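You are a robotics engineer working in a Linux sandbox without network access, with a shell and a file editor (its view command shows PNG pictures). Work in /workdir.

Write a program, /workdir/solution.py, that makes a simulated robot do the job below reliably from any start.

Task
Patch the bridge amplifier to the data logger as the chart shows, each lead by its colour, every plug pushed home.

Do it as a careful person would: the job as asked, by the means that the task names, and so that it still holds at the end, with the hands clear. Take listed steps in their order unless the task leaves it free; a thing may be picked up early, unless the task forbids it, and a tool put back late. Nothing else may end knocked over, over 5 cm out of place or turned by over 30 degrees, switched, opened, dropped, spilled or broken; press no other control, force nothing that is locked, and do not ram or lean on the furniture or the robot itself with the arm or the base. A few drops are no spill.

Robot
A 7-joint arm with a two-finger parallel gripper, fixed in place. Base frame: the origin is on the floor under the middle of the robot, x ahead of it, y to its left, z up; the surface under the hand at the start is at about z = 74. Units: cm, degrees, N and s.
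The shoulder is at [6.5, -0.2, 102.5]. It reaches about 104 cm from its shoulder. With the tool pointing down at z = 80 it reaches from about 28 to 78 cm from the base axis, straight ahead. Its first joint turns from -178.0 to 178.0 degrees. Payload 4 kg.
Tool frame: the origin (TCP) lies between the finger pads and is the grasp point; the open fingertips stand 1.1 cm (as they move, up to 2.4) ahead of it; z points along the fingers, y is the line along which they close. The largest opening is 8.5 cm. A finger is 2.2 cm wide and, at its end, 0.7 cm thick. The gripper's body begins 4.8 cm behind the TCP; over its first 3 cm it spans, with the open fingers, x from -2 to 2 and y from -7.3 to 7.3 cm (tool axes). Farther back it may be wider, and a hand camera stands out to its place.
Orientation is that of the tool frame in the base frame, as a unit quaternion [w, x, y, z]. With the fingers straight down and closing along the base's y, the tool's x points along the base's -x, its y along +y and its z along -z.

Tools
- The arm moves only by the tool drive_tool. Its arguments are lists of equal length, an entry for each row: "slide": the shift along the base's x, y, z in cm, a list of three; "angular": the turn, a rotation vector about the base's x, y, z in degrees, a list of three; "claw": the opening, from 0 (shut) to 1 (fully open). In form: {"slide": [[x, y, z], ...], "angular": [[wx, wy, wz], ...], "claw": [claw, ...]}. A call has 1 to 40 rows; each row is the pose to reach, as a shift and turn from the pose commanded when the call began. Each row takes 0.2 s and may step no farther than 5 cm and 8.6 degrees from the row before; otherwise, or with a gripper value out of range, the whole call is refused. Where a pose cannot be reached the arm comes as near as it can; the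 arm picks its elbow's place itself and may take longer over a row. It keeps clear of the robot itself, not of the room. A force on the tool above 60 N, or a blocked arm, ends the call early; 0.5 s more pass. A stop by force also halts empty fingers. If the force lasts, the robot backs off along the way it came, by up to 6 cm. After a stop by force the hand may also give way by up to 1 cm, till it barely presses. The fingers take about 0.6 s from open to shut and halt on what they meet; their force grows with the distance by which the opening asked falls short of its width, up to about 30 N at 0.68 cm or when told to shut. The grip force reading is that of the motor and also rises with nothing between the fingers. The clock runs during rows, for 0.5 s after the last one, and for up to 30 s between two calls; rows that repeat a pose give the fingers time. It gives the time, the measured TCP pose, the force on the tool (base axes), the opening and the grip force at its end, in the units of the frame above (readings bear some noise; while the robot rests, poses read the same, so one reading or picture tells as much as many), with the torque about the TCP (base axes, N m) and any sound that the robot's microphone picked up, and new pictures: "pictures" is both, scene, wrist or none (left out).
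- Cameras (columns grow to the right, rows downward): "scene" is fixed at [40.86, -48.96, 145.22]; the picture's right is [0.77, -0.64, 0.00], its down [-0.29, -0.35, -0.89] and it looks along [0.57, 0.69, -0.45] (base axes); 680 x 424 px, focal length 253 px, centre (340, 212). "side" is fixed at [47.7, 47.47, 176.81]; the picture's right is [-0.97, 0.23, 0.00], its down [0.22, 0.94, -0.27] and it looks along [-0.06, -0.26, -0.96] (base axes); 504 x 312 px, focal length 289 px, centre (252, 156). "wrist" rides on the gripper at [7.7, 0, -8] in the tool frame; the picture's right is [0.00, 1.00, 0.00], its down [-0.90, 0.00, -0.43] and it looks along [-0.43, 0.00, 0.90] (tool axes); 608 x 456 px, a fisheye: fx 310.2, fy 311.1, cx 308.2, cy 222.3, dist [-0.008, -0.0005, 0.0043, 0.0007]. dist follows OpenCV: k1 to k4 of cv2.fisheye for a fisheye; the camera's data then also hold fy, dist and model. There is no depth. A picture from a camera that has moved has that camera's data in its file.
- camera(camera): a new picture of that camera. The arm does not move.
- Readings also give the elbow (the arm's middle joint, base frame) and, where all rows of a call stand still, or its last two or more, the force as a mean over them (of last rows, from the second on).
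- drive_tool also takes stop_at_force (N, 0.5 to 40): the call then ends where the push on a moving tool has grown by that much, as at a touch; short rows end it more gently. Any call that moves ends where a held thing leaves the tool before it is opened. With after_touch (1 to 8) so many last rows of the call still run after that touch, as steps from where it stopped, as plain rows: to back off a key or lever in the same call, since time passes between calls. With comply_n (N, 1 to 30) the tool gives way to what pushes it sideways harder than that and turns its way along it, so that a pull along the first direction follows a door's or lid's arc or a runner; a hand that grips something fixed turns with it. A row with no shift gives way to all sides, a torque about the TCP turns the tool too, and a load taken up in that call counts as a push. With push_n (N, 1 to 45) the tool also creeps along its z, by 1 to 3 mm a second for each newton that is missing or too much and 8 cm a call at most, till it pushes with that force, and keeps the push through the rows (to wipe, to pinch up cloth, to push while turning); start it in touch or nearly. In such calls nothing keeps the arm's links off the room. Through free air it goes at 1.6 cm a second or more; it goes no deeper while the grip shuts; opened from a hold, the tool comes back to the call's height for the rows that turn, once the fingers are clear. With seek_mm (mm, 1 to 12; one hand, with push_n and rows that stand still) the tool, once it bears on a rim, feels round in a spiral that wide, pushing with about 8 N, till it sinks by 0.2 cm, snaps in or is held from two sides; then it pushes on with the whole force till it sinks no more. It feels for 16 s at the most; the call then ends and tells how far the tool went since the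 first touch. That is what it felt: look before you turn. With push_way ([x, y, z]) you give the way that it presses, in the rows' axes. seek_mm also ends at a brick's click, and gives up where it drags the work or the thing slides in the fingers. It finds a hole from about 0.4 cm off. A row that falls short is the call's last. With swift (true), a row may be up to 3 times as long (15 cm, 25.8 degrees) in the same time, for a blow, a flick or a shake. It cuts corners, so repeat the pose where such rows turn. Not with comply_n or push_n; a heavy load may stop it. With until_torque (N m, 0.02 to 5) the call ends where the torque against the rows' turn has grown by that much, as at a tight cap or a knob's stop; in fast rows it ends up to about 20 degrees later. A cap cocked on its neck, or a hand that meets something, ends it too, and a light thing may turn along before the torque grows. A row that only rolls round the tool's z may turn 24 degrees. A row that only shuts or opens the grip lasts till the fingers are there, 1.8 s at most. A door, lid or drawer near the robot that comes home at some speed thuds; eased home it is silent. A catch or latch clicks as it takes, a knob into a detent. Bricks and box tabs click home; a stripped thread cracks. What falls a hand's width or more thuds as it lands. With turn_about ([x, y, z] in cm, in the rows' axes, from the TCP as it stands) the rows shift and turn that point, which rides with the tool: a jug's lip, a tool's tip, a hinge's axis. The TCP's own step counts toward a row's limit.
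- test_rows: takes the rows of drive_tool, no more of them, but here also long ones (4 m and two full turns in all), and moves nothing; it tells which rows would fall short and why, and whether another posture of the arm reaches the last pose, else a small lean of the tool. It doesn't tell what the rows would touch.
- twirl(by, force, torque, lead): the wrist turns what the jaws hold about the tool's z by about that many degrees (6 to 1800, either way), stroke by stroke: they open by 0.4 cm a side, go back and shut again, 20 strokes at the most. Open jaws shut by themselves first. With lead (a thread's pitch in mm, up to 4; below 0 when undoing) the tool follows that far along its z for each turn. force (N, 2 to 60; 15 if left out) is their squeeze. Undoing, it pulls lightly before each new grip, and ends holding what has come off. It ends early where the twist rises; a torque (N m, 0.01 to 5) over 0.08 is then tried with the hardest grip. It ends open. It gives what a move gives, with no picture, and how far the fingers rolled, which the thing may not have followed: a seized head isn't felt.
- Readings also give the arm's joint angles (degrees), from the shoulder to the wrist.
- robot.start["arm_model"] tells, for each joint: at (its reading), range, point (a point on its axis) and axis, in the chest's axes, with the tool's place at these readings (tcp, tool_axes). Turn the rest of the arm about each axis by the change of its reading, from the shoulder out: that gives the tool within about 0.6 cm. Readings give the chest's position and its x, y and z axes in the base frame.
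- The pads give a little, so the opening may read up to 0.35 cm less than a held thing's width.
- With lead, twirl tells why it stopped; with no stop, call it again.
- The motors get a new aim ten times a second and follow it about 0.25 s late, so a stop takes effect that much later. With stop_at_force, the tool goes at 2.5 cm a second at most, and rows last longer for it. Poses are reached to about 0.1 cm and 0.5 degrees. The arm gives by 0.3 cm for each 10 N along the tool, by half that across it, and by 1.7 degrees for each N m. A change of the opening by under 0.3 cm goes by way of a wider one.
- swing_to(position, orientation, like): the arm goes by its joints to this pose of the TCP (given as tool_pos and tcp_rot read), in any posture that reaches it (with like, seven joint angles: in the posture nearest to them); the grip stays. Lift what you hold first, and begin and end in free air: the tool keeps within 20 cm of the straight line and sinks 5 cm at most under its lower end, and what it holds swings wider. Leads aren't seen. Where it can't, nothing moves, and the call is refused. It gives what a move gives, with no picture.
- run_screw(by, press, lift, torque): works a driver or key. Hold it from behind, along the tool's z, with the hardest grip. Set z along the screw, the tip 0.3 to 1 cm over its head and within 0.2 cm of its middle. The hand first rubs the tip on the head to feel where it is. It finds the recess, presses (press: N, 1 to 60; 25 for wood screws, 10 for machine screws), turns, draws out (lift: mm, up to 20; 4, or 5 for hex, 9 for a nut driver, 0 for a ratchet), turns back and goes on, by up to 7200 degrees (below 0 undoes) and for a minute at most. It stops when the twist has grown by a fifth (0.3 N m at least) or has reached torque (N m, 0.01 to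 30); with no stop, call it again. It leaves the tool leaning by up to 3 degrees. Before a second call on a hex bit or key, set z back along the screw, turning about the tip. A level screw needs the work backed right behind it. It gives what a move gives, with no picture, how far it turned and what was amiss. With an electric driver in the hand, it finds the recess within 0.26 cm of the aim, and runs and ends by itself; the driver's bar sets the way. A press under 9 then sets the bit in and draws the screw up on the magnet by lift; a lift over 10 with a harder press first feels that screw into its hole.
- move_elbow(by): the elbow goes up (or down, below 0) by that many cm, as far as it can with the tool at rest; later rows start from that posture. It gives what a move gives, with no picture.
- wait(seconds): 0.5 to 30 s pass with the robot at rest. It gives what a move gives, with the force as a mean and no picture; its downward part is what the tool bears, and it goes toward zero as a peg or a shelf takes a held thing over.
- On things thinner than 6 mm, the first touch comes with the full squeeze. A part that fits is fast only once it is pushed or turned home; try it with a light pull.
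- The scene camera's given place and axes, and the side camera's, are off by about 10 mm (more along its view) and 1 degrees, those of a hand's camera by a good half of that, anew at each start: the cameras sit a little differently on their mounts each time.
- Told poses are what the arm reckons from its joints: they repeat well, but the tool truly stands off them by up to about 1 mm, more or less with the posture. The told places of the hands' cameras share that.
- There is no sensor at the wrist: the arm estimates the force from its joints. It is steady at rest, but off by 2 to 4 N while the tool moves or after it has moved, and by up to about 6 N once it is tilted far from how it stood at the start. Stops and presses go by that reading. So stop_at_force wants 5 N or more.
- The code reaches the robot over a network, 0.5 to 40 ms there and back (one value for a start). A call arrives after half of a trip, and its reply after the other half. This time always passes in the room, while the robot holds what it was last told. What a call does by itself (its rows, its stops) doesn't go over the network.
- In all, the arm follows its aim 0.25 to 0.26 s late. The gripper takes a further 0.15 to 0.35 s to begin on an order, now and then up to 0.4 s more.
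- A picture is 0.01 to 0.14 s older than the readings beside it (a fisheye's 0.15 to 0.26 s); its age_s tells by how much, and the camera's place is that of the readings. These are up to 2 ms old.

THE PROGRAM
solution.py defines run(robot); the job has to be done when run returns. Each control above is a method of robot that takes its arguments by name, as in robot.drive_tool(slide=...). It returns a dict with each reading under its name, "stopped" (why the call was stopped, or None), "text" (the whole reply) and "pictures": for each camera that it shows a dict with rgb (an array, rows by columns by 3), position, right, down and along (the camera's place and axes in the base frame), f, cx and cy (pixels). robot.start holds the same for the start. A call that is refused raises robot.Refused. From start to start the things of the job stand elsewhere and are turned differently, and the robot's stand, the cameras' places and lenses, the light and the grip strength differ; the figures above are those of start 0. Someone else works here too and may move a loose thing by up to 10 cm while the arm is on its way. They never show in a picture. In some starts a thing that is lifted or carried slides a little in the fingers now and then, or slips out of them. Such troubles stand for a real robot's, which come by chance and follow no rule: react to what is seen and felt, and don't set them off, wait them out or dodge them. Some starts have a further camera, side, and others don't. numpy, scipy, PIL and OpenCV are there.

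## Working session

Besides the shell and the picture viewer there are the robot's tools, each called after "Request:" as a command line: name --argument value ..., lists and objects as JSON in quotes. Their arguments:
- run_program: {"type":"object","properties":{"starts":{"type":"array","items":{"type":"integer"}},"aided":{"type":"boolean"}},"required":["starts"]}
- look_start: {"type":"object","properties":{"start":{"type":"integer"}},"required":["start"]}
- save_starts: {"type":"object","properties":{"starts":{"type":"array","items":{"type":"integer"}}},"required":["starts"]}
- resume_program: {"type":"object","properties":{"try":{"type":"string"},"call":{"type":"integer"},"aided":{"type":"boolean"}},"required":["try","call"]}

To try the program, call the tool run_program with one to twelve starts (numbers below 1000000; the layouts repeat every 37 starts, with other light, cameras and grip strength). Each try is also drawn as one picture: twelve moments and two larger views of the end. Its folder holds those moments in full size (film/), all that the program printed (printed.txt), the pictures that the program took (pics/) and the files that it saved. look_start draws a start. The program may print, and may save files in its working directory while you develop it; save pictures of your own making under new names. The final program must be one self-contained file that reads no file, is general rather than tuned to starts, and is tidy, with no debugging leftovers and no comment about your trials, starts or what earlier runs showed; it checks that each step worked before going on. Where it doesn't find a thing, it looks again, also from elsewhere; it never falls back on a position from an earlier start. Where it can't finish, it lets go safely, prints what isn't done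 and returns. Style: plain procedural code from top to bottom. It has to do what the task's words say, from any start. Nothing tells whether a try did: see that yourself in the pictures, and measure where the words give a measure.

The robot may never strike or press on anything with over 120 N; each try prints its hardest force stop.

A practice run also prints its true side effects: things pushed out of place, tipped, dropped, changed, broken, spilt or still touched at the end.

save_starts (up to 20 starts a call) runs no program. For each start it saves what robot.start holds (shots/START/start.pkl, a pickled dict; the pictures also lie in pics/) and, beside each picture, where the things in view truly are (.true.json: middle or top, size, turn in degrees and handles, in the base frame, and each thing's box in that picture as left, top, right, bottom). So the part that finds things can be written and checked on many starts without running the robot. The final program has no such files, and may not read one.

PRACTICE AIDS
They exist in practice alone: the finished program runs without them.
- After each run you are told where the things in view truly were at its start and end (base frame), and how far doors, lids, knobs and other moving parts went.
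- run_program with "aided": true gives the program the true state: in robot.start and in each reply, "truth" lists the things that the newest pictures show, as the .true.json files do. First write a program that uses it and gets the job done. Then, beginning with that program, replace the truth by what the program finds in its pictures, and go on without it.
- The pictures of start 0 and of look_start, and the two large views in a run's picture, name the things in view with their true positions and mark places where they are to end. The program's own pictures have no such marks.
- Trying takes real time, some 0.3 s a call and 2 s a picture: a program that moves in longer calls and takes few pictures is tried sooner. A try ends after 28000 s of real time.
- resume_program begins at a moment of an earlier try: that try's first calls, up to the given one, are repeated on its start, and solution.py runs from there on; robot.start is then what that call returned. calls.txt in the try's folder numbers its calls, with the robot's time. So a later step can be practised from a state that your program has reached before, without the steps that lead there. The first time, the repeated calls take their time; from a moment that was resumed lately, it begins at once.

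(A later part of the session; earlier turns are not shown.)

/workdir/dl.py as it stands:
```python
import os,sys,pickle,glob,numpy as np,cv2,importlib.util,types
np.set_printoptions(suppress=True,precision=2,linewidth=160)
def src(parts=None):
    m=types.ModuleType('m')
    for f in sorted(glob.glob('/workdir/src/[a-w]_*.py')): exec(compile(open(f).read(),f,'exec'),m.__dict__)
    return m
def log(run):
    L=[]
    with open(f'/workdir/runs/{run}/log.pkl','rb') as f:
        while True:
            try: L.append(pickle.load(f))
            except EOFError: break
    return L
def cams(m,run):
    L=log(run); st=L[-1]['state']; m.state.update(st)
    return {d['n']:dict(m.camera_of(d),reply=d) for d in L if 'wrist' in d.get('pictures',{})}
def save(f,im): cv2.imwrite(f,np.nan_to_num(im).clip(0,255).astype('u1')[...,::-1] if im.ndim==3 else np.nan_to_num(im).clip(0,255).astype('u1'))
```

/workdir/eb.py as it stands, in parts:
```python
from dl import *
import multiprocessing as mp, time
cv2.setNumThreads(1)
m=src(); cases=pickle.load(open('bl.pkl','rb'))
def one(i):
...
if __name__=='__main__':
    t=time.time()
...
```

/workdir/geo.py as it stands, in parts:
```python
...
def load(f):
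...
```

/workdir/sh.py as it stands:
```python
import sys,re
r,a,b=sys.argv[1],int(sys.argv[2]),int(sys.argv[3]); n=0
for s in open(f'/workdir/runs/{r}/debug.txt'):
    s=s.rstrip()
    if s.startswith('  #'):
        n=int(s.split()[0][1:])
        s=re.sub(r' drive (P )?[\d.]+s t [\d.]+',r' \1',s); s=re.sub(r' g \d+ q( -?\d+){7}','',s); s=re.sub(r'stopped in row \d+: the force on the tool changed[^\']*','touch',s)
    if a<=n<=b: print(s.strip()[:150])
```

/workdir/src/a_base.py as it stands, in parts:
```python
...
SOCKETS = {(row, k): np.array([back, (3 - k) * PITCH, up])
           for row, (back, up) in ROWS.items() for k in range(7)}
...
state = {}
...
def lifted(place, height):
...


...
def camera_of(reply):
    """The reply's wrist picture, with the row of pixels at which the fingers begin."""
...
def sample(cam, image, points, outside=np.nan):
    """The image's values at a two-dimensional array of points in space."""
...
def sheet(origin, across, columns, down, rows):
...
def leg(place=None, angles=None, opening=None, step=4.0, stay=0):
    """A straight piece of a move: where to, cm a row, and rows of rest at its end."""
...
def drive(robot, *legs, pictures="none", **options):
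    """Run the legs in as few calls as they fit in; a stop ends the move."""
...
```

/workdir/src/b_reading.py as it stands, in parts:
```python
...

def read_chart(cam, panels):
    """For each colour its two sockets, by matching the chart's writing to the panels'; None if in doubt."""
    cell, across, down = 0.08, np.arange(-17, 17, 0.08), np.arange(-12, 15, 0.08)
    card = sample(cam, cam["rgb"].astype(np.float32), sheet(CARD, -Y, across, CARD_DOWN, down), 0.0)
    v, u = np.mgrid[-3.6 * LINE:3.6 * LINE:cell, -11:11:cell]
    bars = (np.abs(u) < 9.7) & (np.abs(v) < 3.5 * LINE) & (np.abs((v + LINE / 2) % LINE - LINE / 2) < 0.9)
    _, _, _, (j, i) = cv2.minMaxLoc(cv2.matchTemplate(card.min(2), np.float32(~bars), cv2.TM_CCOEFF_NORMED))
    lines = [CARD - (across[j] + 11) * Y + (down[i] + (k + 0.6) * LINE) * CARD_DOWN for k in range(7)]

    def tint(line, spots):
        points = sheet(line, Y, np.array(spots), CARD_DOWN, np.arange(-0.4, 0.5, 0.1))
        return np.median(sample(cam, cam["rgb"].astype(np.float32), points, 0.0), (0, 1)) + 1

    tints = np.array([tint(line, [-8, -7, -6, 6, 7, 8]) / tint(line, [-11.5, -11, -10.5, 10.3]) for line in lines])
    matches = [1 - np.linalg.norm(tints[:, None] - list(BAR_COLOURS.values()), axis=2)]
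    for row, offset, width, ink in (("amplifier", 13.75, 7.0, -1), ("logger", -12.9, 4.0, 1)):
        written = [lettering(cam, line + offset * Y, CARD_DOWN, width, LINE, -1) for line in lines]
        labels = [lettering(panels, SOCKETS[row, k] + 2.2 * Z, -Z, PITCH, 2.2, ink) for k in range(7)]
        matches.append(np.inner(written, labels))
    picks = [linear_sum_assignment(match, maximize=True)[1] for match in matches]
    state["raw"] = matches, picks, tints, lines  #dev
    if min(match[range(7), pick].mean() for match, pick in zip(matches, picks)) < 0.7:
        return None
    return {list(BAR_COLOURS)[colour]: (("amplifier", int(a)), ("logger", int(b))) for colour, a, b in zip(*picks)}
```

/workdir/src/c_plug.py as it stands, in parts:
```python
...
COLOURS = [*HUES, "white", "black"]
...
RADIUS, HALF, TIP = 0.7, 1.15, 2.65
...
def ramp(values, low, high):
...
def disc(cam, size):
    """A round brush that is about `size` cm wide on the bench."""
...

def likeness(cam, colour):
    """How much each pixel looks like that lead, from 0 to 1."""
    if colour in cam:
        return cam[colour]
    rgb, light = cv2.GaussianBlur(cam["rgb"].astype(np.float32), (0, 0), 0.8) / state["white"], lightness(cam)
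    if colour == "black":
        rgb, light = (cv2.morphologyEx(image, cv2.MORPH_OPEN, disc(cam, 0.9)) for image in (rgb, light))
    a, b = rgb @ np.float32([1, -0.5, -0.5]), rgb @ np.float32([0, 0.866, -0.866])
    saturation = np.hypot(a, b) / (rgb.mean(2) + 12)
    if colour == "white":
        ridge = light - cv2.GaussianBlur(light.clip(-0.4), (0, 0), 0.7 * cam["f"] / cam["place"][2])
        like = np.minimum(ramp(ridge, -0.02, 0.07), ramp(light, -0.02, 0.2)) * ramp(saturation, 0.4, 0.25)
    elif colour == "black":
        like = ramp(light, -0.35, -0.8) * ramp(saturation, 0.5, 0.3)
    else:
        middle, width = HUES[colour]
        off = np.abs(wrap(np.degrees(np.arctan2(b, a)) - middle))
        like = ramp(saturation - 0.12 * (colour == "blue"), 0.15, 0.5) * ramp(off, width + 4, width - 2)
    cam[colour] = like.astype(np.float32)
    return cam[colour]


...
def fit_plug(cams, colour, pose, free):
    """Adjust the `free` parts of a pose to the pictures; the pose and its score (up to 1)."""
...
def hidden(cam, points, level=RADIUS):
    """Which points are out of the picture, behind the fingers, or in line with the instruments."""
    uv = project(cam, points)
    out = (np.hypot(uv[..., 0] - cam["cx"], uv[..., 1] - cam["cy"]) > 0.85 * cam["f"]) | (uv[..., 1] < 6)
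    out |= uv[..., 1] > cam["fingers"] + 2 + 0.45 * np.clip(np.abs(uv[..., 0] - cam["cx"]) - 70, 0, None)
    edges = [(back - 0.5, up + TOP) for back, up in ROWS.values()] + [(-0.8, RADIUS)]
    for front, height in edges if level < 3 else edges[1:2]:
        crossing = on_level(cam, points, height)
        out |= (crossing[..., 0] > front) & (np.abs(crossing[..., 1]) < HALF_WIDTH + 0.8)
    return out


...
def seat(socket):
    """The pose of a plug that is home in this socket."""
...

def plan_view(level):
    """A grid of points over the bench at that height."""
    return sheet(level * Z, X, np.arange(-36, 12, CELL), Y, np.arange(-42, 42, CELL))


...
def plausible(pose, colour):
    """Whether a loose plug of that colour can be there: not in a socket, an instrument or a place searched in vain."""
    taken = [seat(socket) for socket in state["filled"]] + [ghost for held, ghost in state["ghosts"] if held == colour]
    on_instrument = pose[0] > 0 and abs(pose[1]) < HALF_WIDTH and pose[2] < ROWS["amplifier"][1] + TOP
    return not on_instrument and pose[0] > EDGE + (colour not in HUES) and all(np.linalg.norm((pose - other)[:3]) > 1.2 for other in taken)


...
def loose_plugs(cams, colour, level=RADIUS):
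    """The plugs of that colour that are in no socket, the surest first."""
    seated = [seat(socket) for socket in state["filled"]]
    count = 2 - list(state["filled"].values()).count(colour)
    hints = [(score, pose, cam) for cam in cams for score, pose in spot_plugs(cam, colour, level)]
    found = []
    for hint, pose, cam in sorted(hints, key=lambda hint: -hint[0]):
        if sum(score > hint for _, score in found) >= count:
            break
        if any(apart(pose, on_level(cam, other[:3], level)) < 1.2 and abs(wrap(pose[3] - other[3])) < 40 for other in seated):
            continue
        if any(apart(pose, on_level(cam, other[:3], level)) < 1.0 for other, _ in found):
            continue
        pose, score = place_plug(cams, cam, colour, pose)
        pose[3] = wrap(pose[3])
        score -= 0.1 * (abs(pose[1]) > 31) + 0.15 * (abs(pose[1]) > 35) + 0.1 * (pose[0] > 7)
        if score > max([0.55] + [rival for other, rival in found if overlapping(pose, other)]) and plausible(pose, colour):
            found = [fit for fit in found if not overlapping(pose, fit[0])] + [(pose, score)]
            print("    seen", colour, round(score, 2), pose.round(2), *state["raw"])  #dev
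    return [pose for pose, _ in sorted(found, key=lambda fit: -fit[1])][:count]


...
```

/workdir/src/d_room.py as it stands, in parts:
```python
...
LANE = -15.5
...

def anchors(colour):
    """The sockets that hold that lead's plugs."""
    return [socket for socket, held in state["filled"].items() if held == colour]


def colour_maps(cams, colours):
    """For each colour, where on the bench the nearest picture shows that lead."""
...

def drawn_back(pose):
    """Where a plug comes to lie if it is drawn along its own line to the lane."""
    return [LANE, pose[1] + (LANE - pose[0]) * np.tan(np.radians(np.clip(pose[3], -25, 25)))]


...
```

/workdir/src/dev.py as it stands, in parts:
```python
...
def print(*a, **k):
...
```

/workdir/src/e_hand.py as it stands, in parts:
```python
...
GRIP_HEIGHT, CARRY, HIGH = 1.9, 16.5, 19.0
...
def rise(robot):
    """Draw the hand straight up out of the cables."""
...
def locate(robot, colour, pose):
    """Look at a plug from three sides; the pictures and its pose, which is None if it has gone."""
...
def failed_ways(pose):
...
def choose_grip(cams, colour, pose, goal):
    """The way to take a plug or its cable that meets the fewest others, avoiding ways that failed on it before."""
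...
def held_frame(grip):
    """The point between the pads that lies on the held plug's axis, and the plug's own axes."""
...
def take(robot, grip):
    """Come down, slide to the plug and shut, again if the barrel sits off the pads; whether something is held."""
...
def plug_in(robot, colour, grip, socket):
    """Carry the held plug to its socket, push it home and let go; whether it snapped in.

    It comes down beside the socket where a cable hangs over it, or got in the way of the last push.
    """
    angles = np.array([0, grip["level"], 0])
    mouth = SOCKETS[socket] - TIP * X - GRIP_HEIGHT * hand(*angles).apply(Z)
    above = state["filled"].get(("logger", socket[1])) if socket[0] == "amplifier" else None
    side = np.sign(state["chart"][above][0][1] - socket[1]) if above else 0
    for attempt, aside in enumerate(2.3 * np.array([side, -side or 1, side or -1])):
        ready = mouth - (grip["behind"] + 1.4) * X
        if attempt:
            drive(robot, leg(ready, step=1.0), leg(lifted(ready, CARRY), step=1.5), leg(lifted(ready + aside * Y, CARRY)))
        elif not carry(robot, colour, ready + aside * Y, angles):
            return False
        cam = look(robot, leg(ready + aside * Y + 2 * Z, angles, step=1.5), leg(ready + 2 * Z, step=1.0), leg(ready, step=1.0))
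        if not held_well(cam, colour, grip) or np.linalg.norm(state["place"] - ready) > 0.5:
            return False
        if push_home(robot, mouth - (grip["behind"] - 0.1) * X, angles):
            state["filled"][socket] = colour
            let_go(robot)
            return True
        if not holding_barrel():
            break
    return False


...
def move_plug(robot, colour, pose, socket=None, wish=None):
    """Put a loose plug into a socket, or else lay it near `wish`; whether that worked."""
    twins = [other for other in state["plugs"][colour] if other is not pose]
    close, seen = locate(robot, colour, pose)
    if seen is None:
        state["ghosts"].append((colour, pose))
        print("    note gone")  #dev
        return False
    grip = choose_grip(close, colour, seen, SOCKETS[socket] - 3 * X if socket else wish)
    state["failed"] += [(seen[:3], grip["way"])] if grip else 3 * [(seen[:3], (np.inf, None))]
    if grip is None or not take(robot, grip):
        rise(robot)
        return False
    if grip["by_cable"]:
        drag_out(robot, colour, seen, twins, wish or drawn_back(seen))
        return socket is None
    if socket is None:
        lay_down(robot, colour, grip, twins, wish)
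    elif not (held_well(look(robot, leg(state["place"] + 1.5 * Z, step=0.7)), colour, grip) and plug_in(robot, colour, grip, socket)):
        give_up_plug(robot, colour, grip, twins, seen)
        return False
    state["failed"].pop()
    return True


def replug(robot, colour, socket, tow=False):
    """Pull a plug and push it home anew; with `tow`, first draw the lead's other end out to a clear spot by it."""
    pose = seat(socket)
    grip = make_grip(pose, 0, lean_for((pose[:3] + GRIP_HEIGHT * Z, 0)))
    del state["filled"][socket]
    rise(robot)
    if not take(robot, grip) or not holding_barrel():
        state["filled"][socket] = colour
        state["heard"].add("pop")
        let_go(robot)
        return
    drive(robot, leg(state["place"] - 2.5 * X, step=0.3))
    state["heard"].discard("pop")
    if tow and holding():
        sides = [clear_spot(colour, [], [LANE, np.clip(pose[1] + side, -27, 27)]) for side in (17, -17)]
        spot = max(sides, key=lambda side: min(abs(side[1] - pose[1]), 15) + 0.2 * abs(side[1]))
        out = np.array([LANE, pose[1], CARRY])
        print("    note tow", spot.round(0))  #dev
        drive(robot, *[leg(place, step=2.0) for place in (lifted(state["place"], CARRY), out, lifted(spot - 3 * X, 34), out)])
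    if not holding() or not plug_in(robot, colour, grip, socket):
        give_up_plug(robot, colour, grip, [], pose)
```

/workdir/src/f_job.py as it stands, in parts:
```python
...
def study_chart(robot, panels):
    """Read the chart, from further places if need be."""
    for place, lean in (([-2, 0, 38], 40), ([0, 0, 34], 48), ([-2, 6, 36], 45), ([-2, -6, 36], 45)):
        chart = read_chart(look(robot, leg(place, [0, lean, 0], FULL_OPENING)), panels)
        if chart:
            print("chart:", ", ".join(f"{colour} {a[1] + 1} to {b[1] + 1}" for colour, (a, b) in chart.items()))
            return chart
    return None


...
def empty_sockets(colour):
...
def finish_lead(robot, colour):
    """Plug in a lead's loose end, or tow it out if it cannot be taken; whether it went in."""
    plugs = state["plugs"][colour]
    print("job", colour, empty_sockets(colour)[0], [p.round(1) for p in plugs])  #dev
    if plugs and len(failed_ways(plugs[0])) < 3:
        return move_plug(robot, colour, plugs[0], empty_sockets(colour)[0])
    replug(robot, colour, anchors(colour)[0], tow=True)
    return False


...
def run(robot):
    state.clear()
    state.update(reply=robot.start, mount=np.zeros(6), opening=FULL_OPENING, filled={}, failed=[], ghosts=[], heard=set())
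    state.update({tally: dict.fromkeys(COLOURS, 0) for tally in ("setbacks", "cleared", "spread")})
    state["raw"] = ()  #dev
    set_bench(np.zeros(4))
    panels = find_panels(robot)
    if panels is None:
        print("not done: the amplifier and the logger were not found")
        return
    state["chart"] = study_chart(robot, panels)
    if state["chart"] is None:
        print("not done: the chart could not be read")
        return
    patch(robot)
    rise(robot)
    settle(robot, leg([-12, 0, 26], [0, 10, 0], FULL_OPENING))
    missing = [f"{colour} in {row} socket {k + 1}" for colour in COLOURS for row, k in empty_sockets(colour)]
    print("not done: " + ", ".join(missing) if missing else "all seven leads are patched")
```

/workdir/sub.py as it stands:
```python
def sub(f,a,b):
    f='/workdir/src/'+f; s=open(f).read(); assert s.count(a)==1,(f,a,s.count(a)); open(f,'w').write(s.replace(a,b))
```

```bash
cd /workdir; python sv.py 014_start49 179,199,241; cp v/a.png v/b.png; python ev.py 014_start43 90 175; python sh.py 014_start43 122 160 | cut -c1-150 | grep -v "^    seen"
```

```text
== 014_start43
#94 job yellow L1 (-15,-17,-73) g-4.0/0:0.57 H0/0.63
#111 job yellow L1 (-15,-18,-74) g-2.8/-12:0.85 a1.00 a0.85 a0.75 h a0.70 h m0.35 m0.43 m0.64 m0.83 m0.96 h m0.71 m0.85 h m1.31 m2.00
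#155 job yellow L1 (-14,-15,-29) g-0.2/0:0.07 h h SNAP
#172 clear black (-4,-14,32) g
#122 P  pos -15.37 -18.26 4.08 ang -85.7 0.0 -0.1 F -0.4 1.8 0.8 w 1.36
note a0.75
held 1.0 1.36
#123  pos 0.73 9.10 16.51 ang -0.2 -0.1 0.0 F -0.1 1.8 -0.1 w 1.41
#124 P  pos 0.70 9.18 12.15 ang -0.2 -0.1 0.0 F -1.1 0.6 -1.5 w 1.36
note a0.70
held 1.0 1.36
#125  pos 1.60 9.13 12.11 ang 0.2 -0.1 0.0 F 0.5 1.6 -1.1 w 1.36
#126  pos 2.61 9.21 12.22 ang 0.4 -0.7 0.1 F 0.1 2.8 -1.3 w 1.36 ['touch']
push 0 0.05 depth 0.35 None
#127  pos 1.44 9.12 12.23 ang 0.4 -0.2 0.2 F -0.3 1.2 -0.7 w 1.36
#128  pos 1.49 9.22 12.36 ang 0.0 -0.1 -0.3 F -1.5 1.8 -0.5 w 1.36
#129  pos 2.69 9.16 12.33 ang 0.0 -0.5 -0.3 F -0.1 0.4 1.1 w 1.36 ['touch']
push 0 0.3 depth 0.43 None
#130  pos 2.90 9.21 12.07 ang -0.1 -0.1 0.1 F -1.2 1.6 -2.0 w 1.36 ['touch']
push again depth 0.64 None
#131  pos 1.43 9.20 12.20 ang -0.1 0.5 0.3 F -1.3 1.1 -0.5 w 1.36
#132  pos 1.51 9.16 11.94 ang -0.1 0.2 -0.4 F -0.9 -0.8 -0.6 w 1.36
#133  pos 3.09 9.22 11.87 ang -0.1 -0.0 -0.4 F 0.8 -0.9 0.9 w 1.36 ['touch']
push 0 -0.2 depth 0.83 None
#134  pos 3.22 9.15 12.08 ang 0.1 -0.5 0.1 F -3.6 1.1 0.3 w 1.36 ['touch']
push again depth 0.96 None
#135  pos 1.41 9.17 12.14 ang 0.1 0.1 0.3 F 0.7 0.4 -1.3 w 1.36
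#136  pos 0.77 11.55 16.46 ang 0.1 -0.0 0.3 F -1.3 0.5 0.4 w 1.36
#137 P  pos 0.73 9.20 12.12 ang 0.1 0.2 -0.2 F 0.3 0.9 -0.6 w 1.36
note a0.45
held 1.0 1.36
#138  pos 1.80 9.21 12.15 ang -0.2 0.1 -0.0 F -0.6 1.1 -0.4 w 1.36
#139  pos 3.22 9.20 12.09 ang -0.1 -0.3 -0.2 F -1.9 2.1 -1.5 w 1.36 ['touch']
push 0 0.05 depth 0.71 None
#140  pos 3.36 9.16 12.11 ang 0.2 -0.3 0.1 F 0.2 0.6 -0.7 w 1.36 ['touch']
push again depth 0.85 None
#141  pos 1.59 9.21 12.17 ang 0.2 0.2 0.3 F 0.2 -0.3 -0.8 w 1.36
#142  pos 0.95 6.88 16.51 ang 0.4 0.2 0.2 F -2.3 1.2 -0.6 w 1.36
#143 P  pos 0.98 9.14 12.06 ang -0.2 -0.3 0.1 F -0.7 1.7 0.6 w 1.36
note a0.00
held 1.0 1.36
#144  pos 2.23 9.23 12.23 ang -0.1 0.5 -0.1 F -0.4 0.7 -0.2 w 1.36
#145  pos 4.27 9.11 12.15 ang -0.0 0.0 -0.3 F 0.0 0.1 -0.4 w 1.36 ['touch']
push 0 0.05 depth 1.31 None
#146  pos 4.40 9.25 12.03 ang 0.0 -0.1 0.1 F -14.1 -2.4 2.7 w 1.36
push again depth 2.00 None
#147  pos 2.03 9.22 12.07 ang 0.0 0.2 0.3 F -0.2 1.1 -0.2 w 1.36
#148  pos -15.38 -15.41 16.58 ang 0.0 0.1 -0.1 F -1.4 2.5 -1.7 w 1.36
#149  pos -15.38 -15.36 5.11 ang 0.0 0.0 -0.3 F -1.9 0.5 -0.7 w 1.36
#150  pos -15.25 -15.43 3.28 ang 0.0 0.0 -0.3 F -1.1 0.5 6.0 w 1.36 ['touch']
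#151  pos -15.23 -15.43 3.29 ang 0.0 -0.1 -0.3 F -1.2 1.0 0.7 w 2.08
#152  pos -15.38 -15.45 18.82 ang 0.0 0.0 -0.3 F -0.5 1.6 -1.8 w 2.08
#153 P  pos -10.46 -13.93 25.78 ang 0.0 -0.1 0.1 F -0.8 0.7 -0.6 w 2.75
#154 P  pos -19.31 -0.02 26.04 ang 0.0 -0.0 0.0 F 0.0 0.6 -1.4 w 2.75
#155 P  pos -10.31 13.97 25.98 ang 0.0 -0.0 0.0 F -0.2 1.4 -0.9 w 2.75
seen red 0.95 [-1.91 19.85  0.7   8.39  0.  ] [0.81 1.69] 0.95 0.96
seen red 0.96 [-2.69 24.28  0.95  6.62  3.04] [0.95 3.04] 0.94 0.96
seen orange 0.93 [-13.33  13.07   0.7    2.38   0.  ] [0.81 0.81] 0.93 0.94
seen orange 0.94 [-15.24   5.43   0.7   -9.52   0.  ] [0.7 1. ] 0.94 0.94
seen yellow 0.88 [-14.04 -15.37   0.7  -29.41   0.  ] [ 0.6  -3.02] 0.88 0.88
seen blue 0.95 [-11.71  30.43   0.7    6.49   0.  ] [ 0.83 -0.84] 0.95 0.96
seen blue 0.95 [-11.17  25.87   0.7    6.54   0.  ] [ 0.84 -0.87] 0.95 0.96
seen white 0.84 [  2.79 -26.06   0.7  -29.81   0.  ] [0.87 0.12] 0.84 0.86
seen white 0.85 [  0.37 -30.15   0.7  -27.67   0.  ] [ 0.58 -2.33] 0.85 0.86
seen black 0.78 [-5.78 -8.92  0.7  29.32  0.  ] [ 0.13 -9.28] 0.78 0.84
seen black 0.75 [ -4.23 -13.95   0.7   33.21   0.  ] [  0.12 -10.29] 0.75 0.8
order {'red': (1.3, 0.0), 'orange': (0.9, 0.0), 'yellow': (-5.0, 0.0), 'blue': (2.2, 0.0), 'white': (2.2, 0.0), 'black': (4.5, 1.0)}
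job yellow ('logger', 1) [array([-14. , -15.4,   0.7, -29.4,   0. ])]
#156 P  pos -8.32 -6.33 18.99 ang 0.0 -0.0 0.0 F -2.2 1.0 0.4 w 2.75
#157 P  pos -15.33 -15.38 19.05 ang -0.1 -0.0 -0.0 F -0.5 0.2 -0.7 w 2.75
#158 P  pos -8.30 -24.35 18.97 ang -0.1 -0.0 -0.0 F -0.2 0.9 -0.5 w 2.75
seen yellow 0.87 [-14.07 -15.43   0.7  -29.47   0.  ] [0.65 0.6 ] 0.87 0.87
grips 12 [((-0.2, 0), 2.1, 0.07), ((-0.2, 0), 2.8, 0.11), ((0.5, 0), 2.1, 0.13)]
#159  pos -14.26 -15.36 16.49 ang -29.0 0.4 0.1 F -0.1 1.9 -0.7 w 2.08
#160  pos -14.24 -15.33 5.09 ang -29.8 -0.1 -0.2 F 0.1 1.0 -0.2 w 2.08
```

View /workdir/v/b.png

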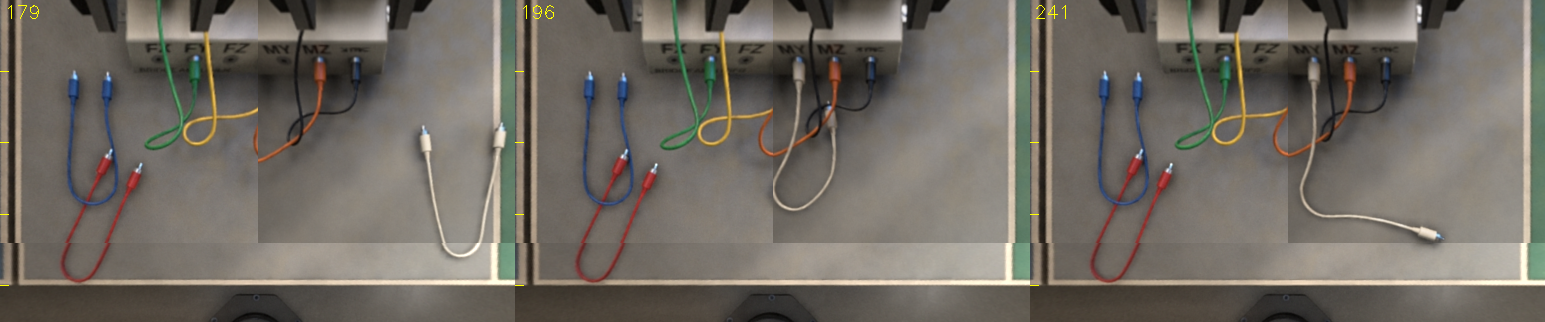

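```bash
cd /workdir; python - <<'E'
from sub import sub
sub('c_plug.py','''def likeness(cam, colour):''','''def darkness(cam, red):
    """The logarithm of how much less red each pixel has than the bench close by, be that in light or shade."""
    ground = cv2.resize(np.uint8(red.clip(0, 255)), None, fx=0.5, fy=0.5)
    ground[int(cam["fingers"] / 2):] = np.median(ground[:len(ground) // 2])
    ground = cv2.resize(cv2.medianBlur(ground, len(disc(cam, 5.0)) // 2 | 1), red.shape[::-1])
    return np.log((ground + np.float32(8)) / (red + 8))


def likeness(cam, colour):''')
sub('c_plug.py','''        like = ramp(light, -0.35, -0.8) * ramp(saturation, 0.5, 0.3)''','''        like = np.minimum(ramp(darkness(cam, rgb[..., 0]), 0.25, 0.65), ramp(light, -0.15, -0.4)) * ramp(saturation, 0.65, 0.45)''')
sub('c_plug.py','''    """Whether a loose plug of that colour can be there: not in a socket, an instrument or a place searched in vain."""
    taken = [seat(socket) for socket in state["filled"]] + [ghost for held, ghost in state["ghosts"] if held == colour]
''','''    """Whether a loose plug of that colour can be there: not at a seated one, in an instrument or at a place searched in vain."""
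    taken = [seat(socket) for socket in state["filled"]] + [ghost for held, ghost in state["ghosts"] if held == colour]
    taken += [seat(socket) - [back, 0, 0.1 * back, 0, 0] for socket in anchors(colour) for back in (1.5, 3, 4.5)]
''')
sub('d_room.py','''def anchors(colour):
    """The sockets that hold that lead's plugs."""
    return [socket for socket, held in state["filled"].items() if held == colour]


''','')
sub('c_plug.py','''def plan_view(level):''','''def anchors(colour):
    """The sockets that hold that lead's plugs."""
    return [socket for socket, held in state["filled"].items() if held == colour]


def plan_view(level):''')
sub('c_plug.py','''count = 2 - list(state["filled"].values()).count(colour)''','''count = 2 - len(anchors(colour))''')
sub('d_room.py','''def drawn_back(pose):''','''def free_side(socket):
    """Which way along y one gets clear of a patched lead that hangs over that socket; 0 if none does."""
    above = state["filled"].get(("logger", socket[1])) if socket[0] == "amplifier" else None
    return np.sign(state["chart"][above][0][1] - socket[1]) if above else 0


def drawn_back(pose):''')
sub('e_hand.py','''    above = state["filled"].get(("logger", socket[1])) if socket[0] == "amplifier" else None
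    side = np.sign(state["chart"][above][0][1] - socket[1]) if above else 0
''','''    side = free_side(socket)
''')
sub('e_hand.py','''        out = np.array([LANE, pose[1], CARRY])
        print("    note tow", spot.round(0))  #dev
        drive(robot, *[leg(place, step=2.0) for place in (lifted(state["place"], CARRY), out, lifted(spot - 3 * X, 34), out)])
''','''        clear = state["place"] + [0, 5 * free_side(socket), 2]
        out = np.array([LANE, clear[1], CARRY])
        print("    note tow", spot.round(0))  #dev
        stops = state["place"] + 2 * Z, clear, lifted(clear, CARRY), out, lifted(spot - 3 * X, 34), out
        drive(robot, *[leg(place, step=2.0) for place in stops])
''')
sub('f_job.py','''    """Plug in a lead's loose end, or tow it out if it cannot be taken; whether it went in."""''','''    """Plug in a lead's loose end, or tow it out if it cannot be found or taken; whether it went in."""''')
sub('f_job.py','''    if plugs and len(failed_ways(plugs[0])) < 3:
        return move_plug(robot, colour, plugs[0], empty_sockets(colour)[0])
    replug(''','''    if plugs and len(failed_ways(plugs[0])) < 3 and state["fruitless"][colour] < 3:
        return move_plug(robot, colour, plugs[0], empty_sockets(colour)[0])
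    state["fruitless"][colour] = 0
    replug(''')
sub('f_job.py','''("setbacks", "cleared", "spread")''','''("setbacks", "fruitless", "cleared", "spread")''')
sub('e_hand.py','''    close, seen = locate(robot, colour, pose)
    if seen is None:
        state["ghosts"].append((colour, pose))
        print("    note gone")  #dev
        return False
    grip = choose_grip(close, colour, seen, SOCKETS[socket] - 3 * X if socket else wish)
    state["failed"] += [(seen[:3], grip["way"])] if grip else 3 * [(seen[:3], (np.inf, None))]
    if grip is None or not take(robot, grip):
        rise(robot)
        return False
''','''    close, seen = locate(robot, colour, pose)
    state["fruitless"][colour] += 1
    if seen is None:
        state["ghosts"].append((colour, pose))
        print("    note gone")  #dev
        return False
    grip = choose_grip(close, colour, seen, SOCKETS[socket] - 3 * X if socket else wish)
    state["failed"] += [(seen[:3], grip["way"])] if grip else 3 * [(seen[:3], (np.inf, None))]
    if grip is None or not take(robot, grip):
        rise(robot)
        return False
    state["fruitless"][colour] = 0
''')
sub('b_reading.py','''def read_chart(cam, panels):''','''def clear_pairing(match):
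    """For each row of a table of matches its column; None unless they match well and no swap of two comes near."""
    pick = linear_sum_assignment(match, maximize=True)[1]
    loss = np.diag(match[:, pick])[:, None] - match[:, pick]
    return pick if np.diag(match[:, pick]).mean() > 0.7 and (loss + loss.T + np.eye(len(pick))).min() > 0.2 else None


def read_chart(cam, panels):''')
sub('b_reading.py','''    picks = [linear_sum_assignment(match, maximize=True)[1] for match in matches]
    state["raw"] = matches, picks, tints, lines  #dev
    if min(match[range(7), pick].mean() for match, pick in zip(matches, picks)) < 0.7:
        return None
''','''    picks = [clear_pairing(match) for match in matches]
    print("    match", [np.sort(match.max(1)).round(2)[:2] for match in matches])  #dev
    if any(pick is None for pick in picks):
        return None
''')
sub('f_job.py','''(([-2, 0, 38], 40), ([0, 0, 34], 48), ([-2, 6, 36], 45), ([-2, -6, 36], 45))''','''(([-2, 0, 38], 47), ([-4, 0, 40], 50), ([-2, 4, 37], 45), ([-2, -4, 37], 45))''')
E
python eb.py eb2.pkl; python ebv.py eb1.pkl eb2.pkl
cat > t47.py <<'E'
from dl import *
m=src(); m.print=lambda *a,**k:None
from collections import Counter
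print(Counter(str(m.read_chart(*v))[:60] for k,v in pickle.load(open('ch2.pkl','rb')).items()) if os.path.exists('ch2.pkl') else '')
E
python t47.py
```

```text
131.9182426929474 205 [0.58 0.62 0.79 0.88]
53
Counter({'None': 28, "{'red': (('amplifier', 0), ('logger', 2)), 'green': (('ampli": 26})
```

View /workdir/v/a.png

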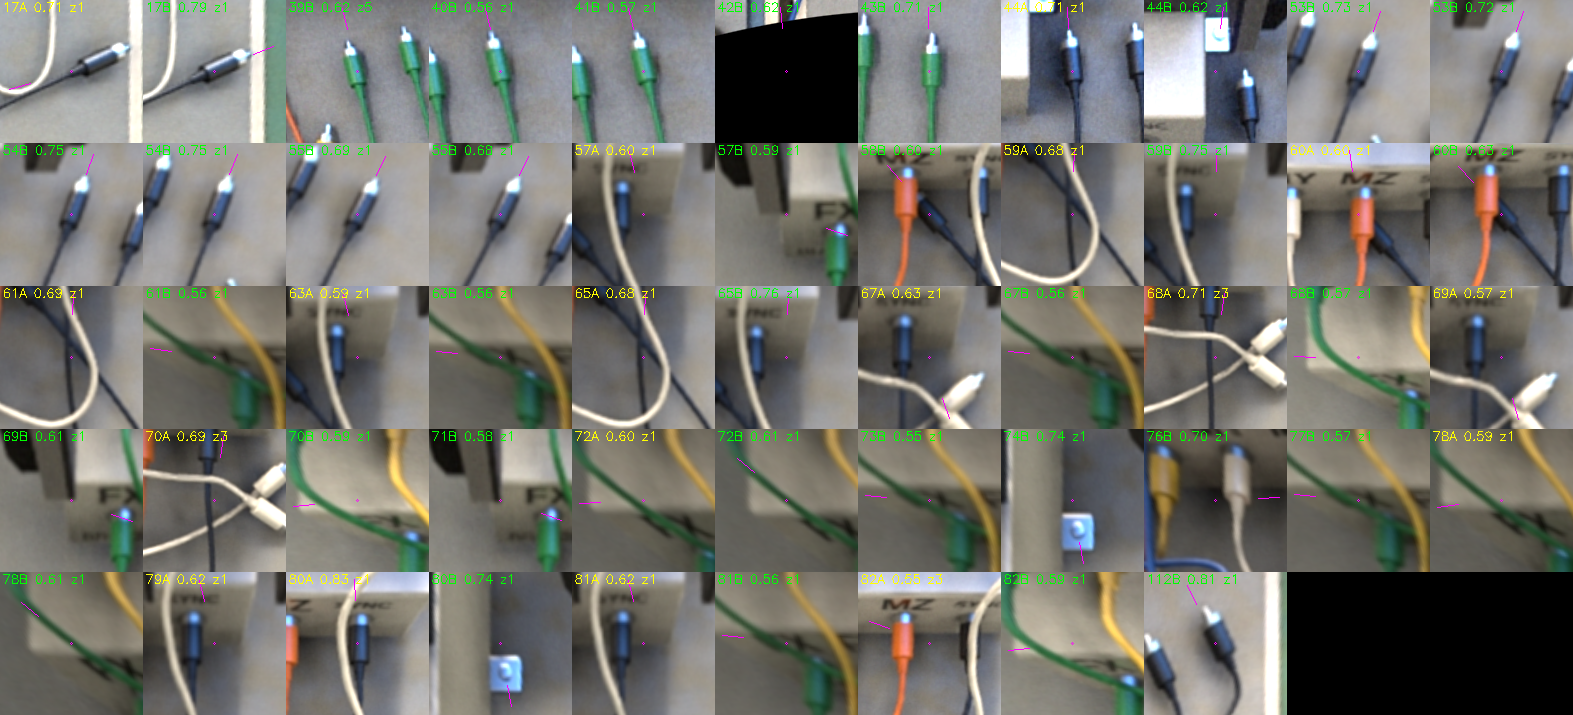

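```bash
cd /workdir; python - <<'E'
from sub import sub
sub('c_plug.py','''def darkness(cam, red):
    """The logarithm of how much less red each pixel has than the bench close by, be that in light or shade."""
    ground = cv2.resize(np.uint8(red.clip(0, 255)), None, fx=0.5, fy=0.5)''','''def darkness(cam, rgb):
    """The logarithm of how much darker each pixel is than the bench close by, which may be in shade; a blue sheen is left out."""
    level = 0.5 * (rgb[..., 0] + rgb[..., :2].max(2))
    ground = cv2.resize(np.uint8(level.clip(0, 255)), None, fx=0.5, fy=0.5)''')
sub('c_plug.py','''| 1), red.shape[::-1])
    return np.log((ground + np.float32(8)) / (red + 8))''','''| 1), level.shape[::-1])
    return np.log((ground + np.float32(8)) / (level + 8))''')
sub('c_plug.py','''        like = np.minimum(ramp(darkness(cam, rgb[..., 0]), 0.25, 0.65), ramp(light, -0.15, -0.4)) * ramp(saturation, 0.65, 0.45)''','''        like = np.minimum(ramp(darkness(cam, rgb), 0.22, 0.6), ramp(light, -0.15, -0.4))
        like *= ramp(saturation - 0.18 * (rgb.argmax(2) == 2), 0.5, 0.3)''')
E
python eb.py eb3.pkl; python ebv.py eb1.pkl eb3.pkl
```

```text
130.63877892494202 200 [0.61 0.64 0.8  0.88]
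46
```

View /workdir/v/a.png

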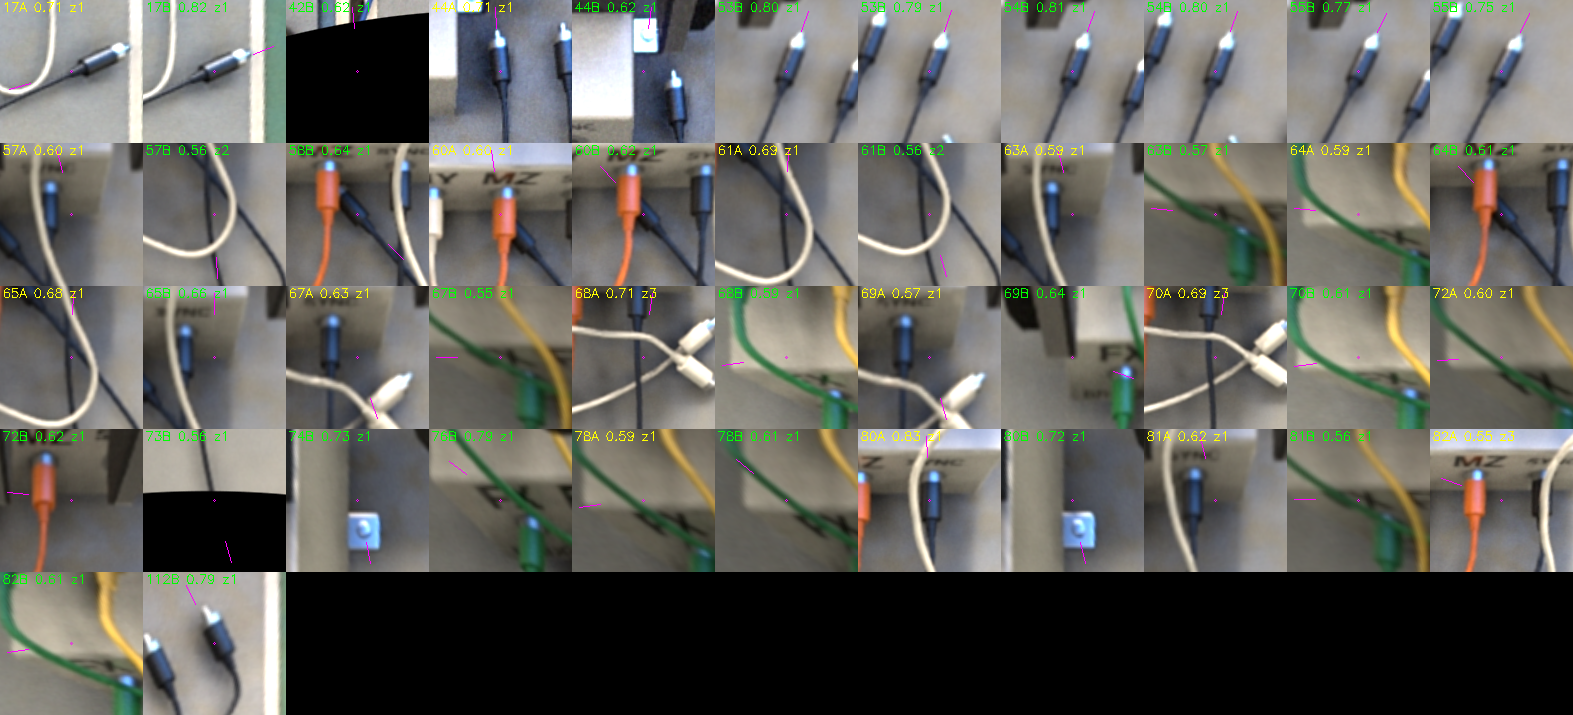

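```bash
cd /workdir; cat > t48.py <<'E'
from dl import *
m=src(); cases=pickle.load(open('bl.pkl','rb')); rows=[]
for i,f in ((44,'eb1.pkl'),(74,'eb3.pkl'),(76,'eb3.pkl'),(58,'eb3.pkl')):
    r,n,st,cs=cases[i]; m.state.update(st); R=pickle.load(open(f,'rb'))[i]; p=R[-1][0]; print(i,r,n,R)
    P=m.sheet(p[:3],-m.Y,np.arange(-5,5,.06),-m.X,np.arange(-5,5,.06)); row=[]
    for c in cs:
        c=dict(c); h=m.hidden(c,p[None,None,:3],p[2])[0,0]; print('  ',c['place'].round(),h,m.fit_plug([c],'black',p,[0,1,3]))
        g=lambda a:np.dstack([m.sample(c,a.astype('f4'),P,0.)]*3)
        row+=[m.sample(c,c['rgb'].astype('f4'),P,0.)*150/np.median(c['rgb'][:200]),g(m.likeness(c,'black')*255)+np.array([0,0,90])*m.hidden(c,P)[...,None]]
    rows.append(np.hstack(row))
save('v/a.png',np.vstack(rows))
E
python t48.py
```

```text
44 014_start26 197 [(array([  3.69, -25.28,   0.7 ,   5.62,   0.  ]), np.float64(0.75)), (array([  2.98, -20.72,   0.7 ,   4.68,   0.  ]), np.float64(0.71))]
   [ -8. -17.  27.] False (array([  3.16, -20.68,   0.7 ,   5.64,   0.  ]), np.float64(0.8167820872772262))
   [-15. -26.  27.] True (array([  2.97, -21.07,   0.7 ,   0.17,   0.  ]), np.float64(0.5275663885958819))
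   [ -8. -35.  27.] False (array([  2.96, -20.72,   0.7 ,   6.18,   0.  ]), np.float64(0.8641394892509052))
74 014_start33 821 [(array([-15.75, -10.48,   0.7 ,  35.56,   0.  ]), np.float64(0.95)), (array([  10.55,  -18.36,    0.7 , -168.02,    0.  ]), np.float64(0.73))]
   [ -9. -11.  28.] True (array([   9.56,  -18.63,    0.7 , -179.86,    0.  ]), np.float64(0.4132370734045715))
   [-16. -20.  28.] True (array([  10.29,  -18.41,    0.7 , -170.31,    0.  ]), np.float64(0.3813459338681451))
   [ -9. -29.  27.] False (array([  10.55,  -18.36,    0.7 , -168.02,    0.  ]), np.float64(0.8265972164775722))
76 014_start33 830 [(array([-15.81, -10.43,   0.7 ,  35.83,   0.  ]), np.float64(0.9)), (array([ 3.76, 17.58,  0.7 , 52.96,  0.  ]), np.float64(0.79))]
   [-18.  -1.  28.] True (array([ 3.76, 17.58,  0.7 , 52.96,  0.  ]), np.float64(0.7914028883752376))
   [-25. -10.  28.] True (array([ 4.14, 18.23,  0.7 , 57.29,  0.  ]), np.float64(0.3870976358064414))
   [-18. -19.  28.] True (array([ 3.97, 17.5 ,  0.7 , 56.45,  0.  ]), np.float64(0.2320661177636284))
58 014_start33 276 [(array([  -2.38,  -11.1 ,    0.7 , -134.1 ,    0.  ]), np.float64(0.64))]
   [ -9. -11.  28.] False (array([  -2.44,  -11.06,    0.7 , -145.84,    0.  ]), np.float64(0.4335684280296179))
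   [-16. -20.  28.] False (array([  -2.43,  -11.1 ,    0.7 , -123.01,    0.  ]), np.float64(0.6303987306216798))
   [ -9. -29.  27.] False (array([  -2.48,  -11.33,    0.7 , -130.42,    0.  ]), np.float64(0.5667927530849071))
```

View /workdir/v/a.png

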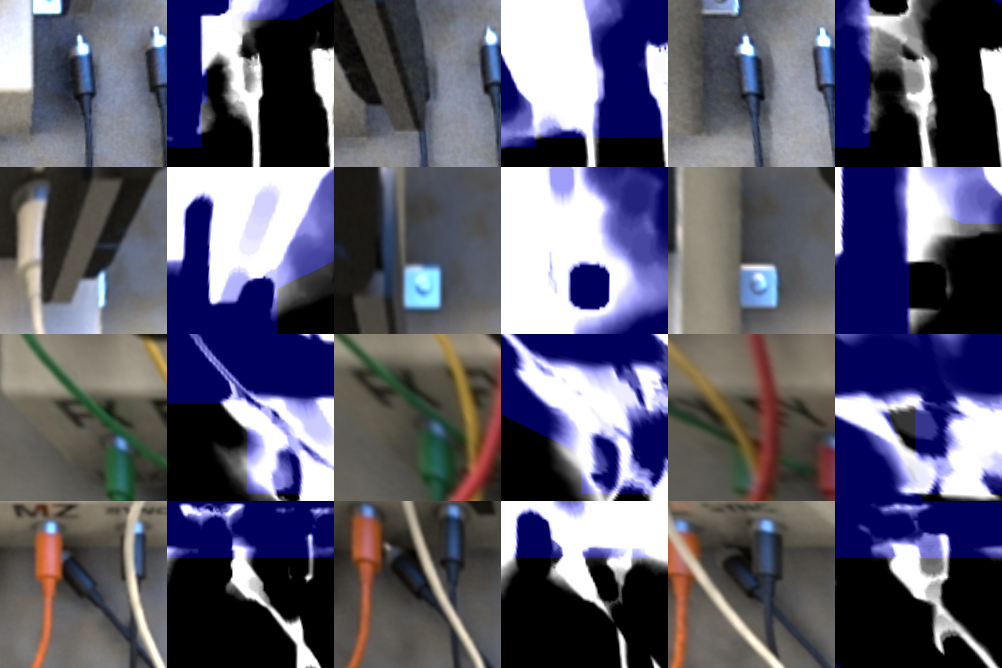

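```bash
cd /workdir; python - <<'E'
from sub import sub
sub('c_plug.py','''    ground[int(cam["fingers"] / 2):] = np.median(ground[:len(ground) // 2])
''','')
sub('c_plug.py','''        score -= 0.1 * (abs(pose[1]) > 31) + 0.15 * (abs(pose[1]) > 35) + 0.1 * (pose[0] > 7)
''','''        score -= 0.1 * (abs(pose[1]) > 31) + 0.15 * (abs(pose[1]) > 35) + 0.1 * (pose[0] > 7)
        score -= 0.2 * all(hidden(other, pose[None, None, :3], pose[2]) for other in cams)
''')
E
python eb.py eb4.pkl; python ebv.py eb3.pkl eb4.pkl
cat > t49.py <<'E'
from dl import *
import re
m=src(); rows=[]
for r in sorted(glob.glob('runs/013*')+glob.glob('runs/014*')):
    run=r.split('/')[1]; D={d['n']:d for d in log(run)}; col=None; out=[]
    for s in open(r+'/debug.txt'):
        if s.startswith('  #'): n=int(s.split()[0][1:])
        elif s.startswith(('job','clear')): col=s.split()[1]
        elif s.startswith('    note a'): a=float(s[10:].strip().rstrip('?')); a=.3 if '?' in s else a
        elif s.startswith('    held') and s.split()[1]!='0':
            d=D[n]; m.state.update(d['state']); m.state['reply']=d; cam=m.camera_of(d)
            pads,axes=m.held_frame({'level':m.state['angles'][1]}); res=[]
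            for end in (.6,-1.2):
                strip=m.sheet(pads,axes.apply(m.Y),np.arange(-.3,.31,.1),axes.apply(m.X),np.arange(-2.7,end,.1)+a)
                res.append(np.mean(m.sample(cam,m.likeness(cam,'black'),strip,0.).max(1)>.4))
            rows.append((col,float(s.split()[1]),*res))
print(np.array([r[1:] for r in rows if r[0]=='black']).T)
for c in m.COLOURS: print(c,np.max([r[2:] for r in rows if r[0]==c],0))
E
python t49.py
```

```text
126.32014036178589 193 [0.61 0.66 0.83 0.89]
27
[[1.   1.   1.   1.   1.   1.   1.   1.   1.   1.   1.   1.   1.   1.   1.   1.   1.   1.   1.   1.   1.   1.   1.   1.   1.   1.   1.   1.   1.   1.   1.
  1.   1.   0.97 1.   1.   1.   1.   1.   1.   1.   1.   1.   1.   1.   1.   1.   1.   1.   1.   1.   1.   1.   1.   1.   1.   1.   1.  ]
 [0.94 0.97 0.94 0.88 1.   1.   1.   1.   0.88 0.73 1.   0.88 1.   1.   1.   1.   1.   1.   1.   0.97 0.91 1.   0.82 1.   1.   1.   0.94 1.   1.   1.   0.97
  1.   0.7  0.82 0.94 0.85 0.88 0.88 0.91 1.   1.   0.85 0.94 0.91 0.97 0.76 1.   0.97 0.94 0.85 0.85 0.7  1.   0.76 1.   1.   1.   0.91]
 [1.   1.   1.   1.   1.   1.   1.   1.   1.   1.   1.   1.   1.   1.   1.   1.   1.   1.   1.   1.   1.   1.   1.   1.   1.   1.   1.   1.   1.   1.   1.
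  1.   1.   1.   1.   1.   1.   1.   1.   1.   1.   1.   1.   1.   1.   1.   1.   1.   1.   1.   1.   1.   1.   1.   1.   1.   1.   1.  ]]
red [0.18 0.38]
orange [0.24 0.5 ]
yellow [0.18 0.38]
green [0.3  0.62]
blue [0.76 0.94]
white [0.33 0.69]
black [1. 1.]
```

View /workdir/v/a.png

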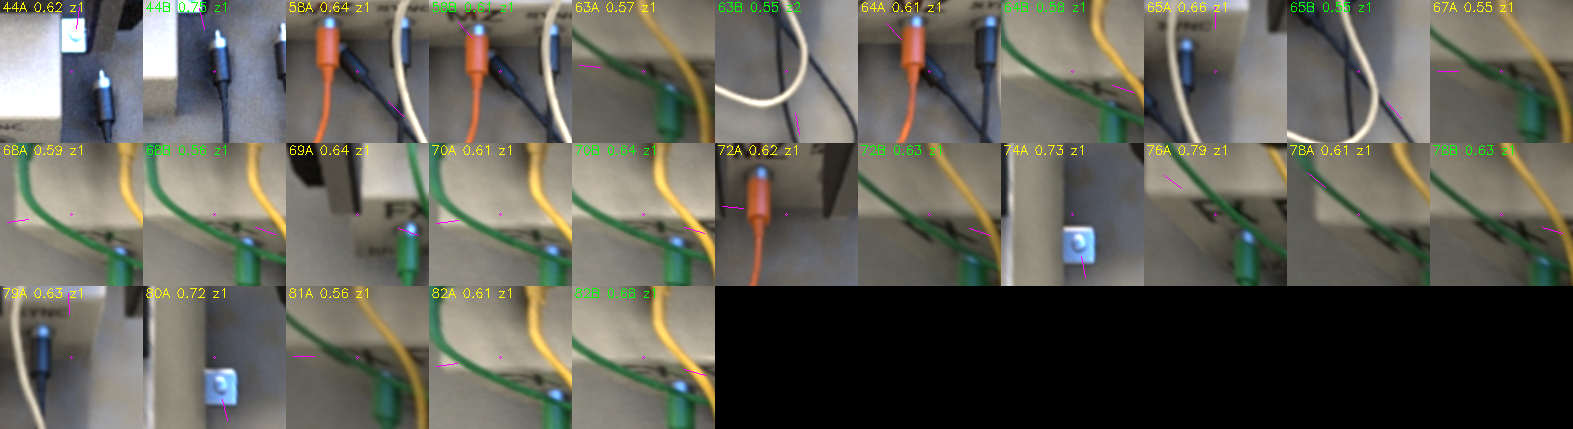

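```bash
cd /workdir; python - <<'E'
from sub import sub
sub('c_plug.py','''+ [(-0.8, RADIUS)]''','''+ [(-0.8, height) for height in (RADIUS, 2.7, 4.7)]''')
s=open('t49.py').read()
s=s.replace('''            rows.append(''','''            strip=m.sheet(pads,axes.apply(m.Y),np.arange(-.2,.21,.1),axes.apply(m.X),np.arange(-2.7,-1.2,.1)+a)
            res=[m.sample(cam,m.likeness(cam,c),strip,0.).mean() for c in m.COLOURS]
            rows.append(''').replace("for end in (.6,-1.2):","for end in ():")
s=s[:s.index('print(np.array')]+"for c in m.COLOURS: A=np.array([r[2:] for r in rows if r[0]==c and r[1]>.5]); k=m.COLOURS.index(c); print(c,A.min(0),A.max(0),'margin',np.sort(A[:,k]-np.delete(A,k,1)[:,:4 if k<5 else 5].max(1))[:4])\n"
open('t50.py','w').write(s)
E
python t50.py
```

```text
red [0.69 0.   0.   0.   0.   0.   0.  ] [0.99 0.04 0.01 0.03 0.   0.13 0.05] margin [0.69 0.75 0.76 0.76]
orange [0.  0.7 0.  0.  0.  0.  0. ] [0.07 1.   0.   0.   0.   0.08 0.07] margin [0.7  0.75 0.76 0.77]
yellow [0.   0.   0.61 0.   0.   0.   0.  ] [0.   0.01 0.99 0.   0.   0.08 0.13] margin [0.61 0.69 0.71 0.74]
green [0.   0.   0.   0.56 0.   0.   0.  ] [0.   0.   0.13 0.94 0.   0.12 0.37] margin [0.43 0.58 0.62 0.65]
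blue [0.  0.  0.  0.  0.5 0.  0. ] [0.01 0.   0.08 0.   0.94 0.18 0.53] margin [0.5  0.61 0.62 0.69]
white [0.   0.   0.   0.   0.   0.21 0.  ] [0.   0.05 0.   0.   0.28 0.94 0.09] margin [0.21 0.24 0.35 0.37]
black [0.   0.   0.   0.   0.   0.   0.68] [0.   0.   0.   0.   0.22 0.15 0.96] margin [0.61 0.62 0.62 0.63]
```

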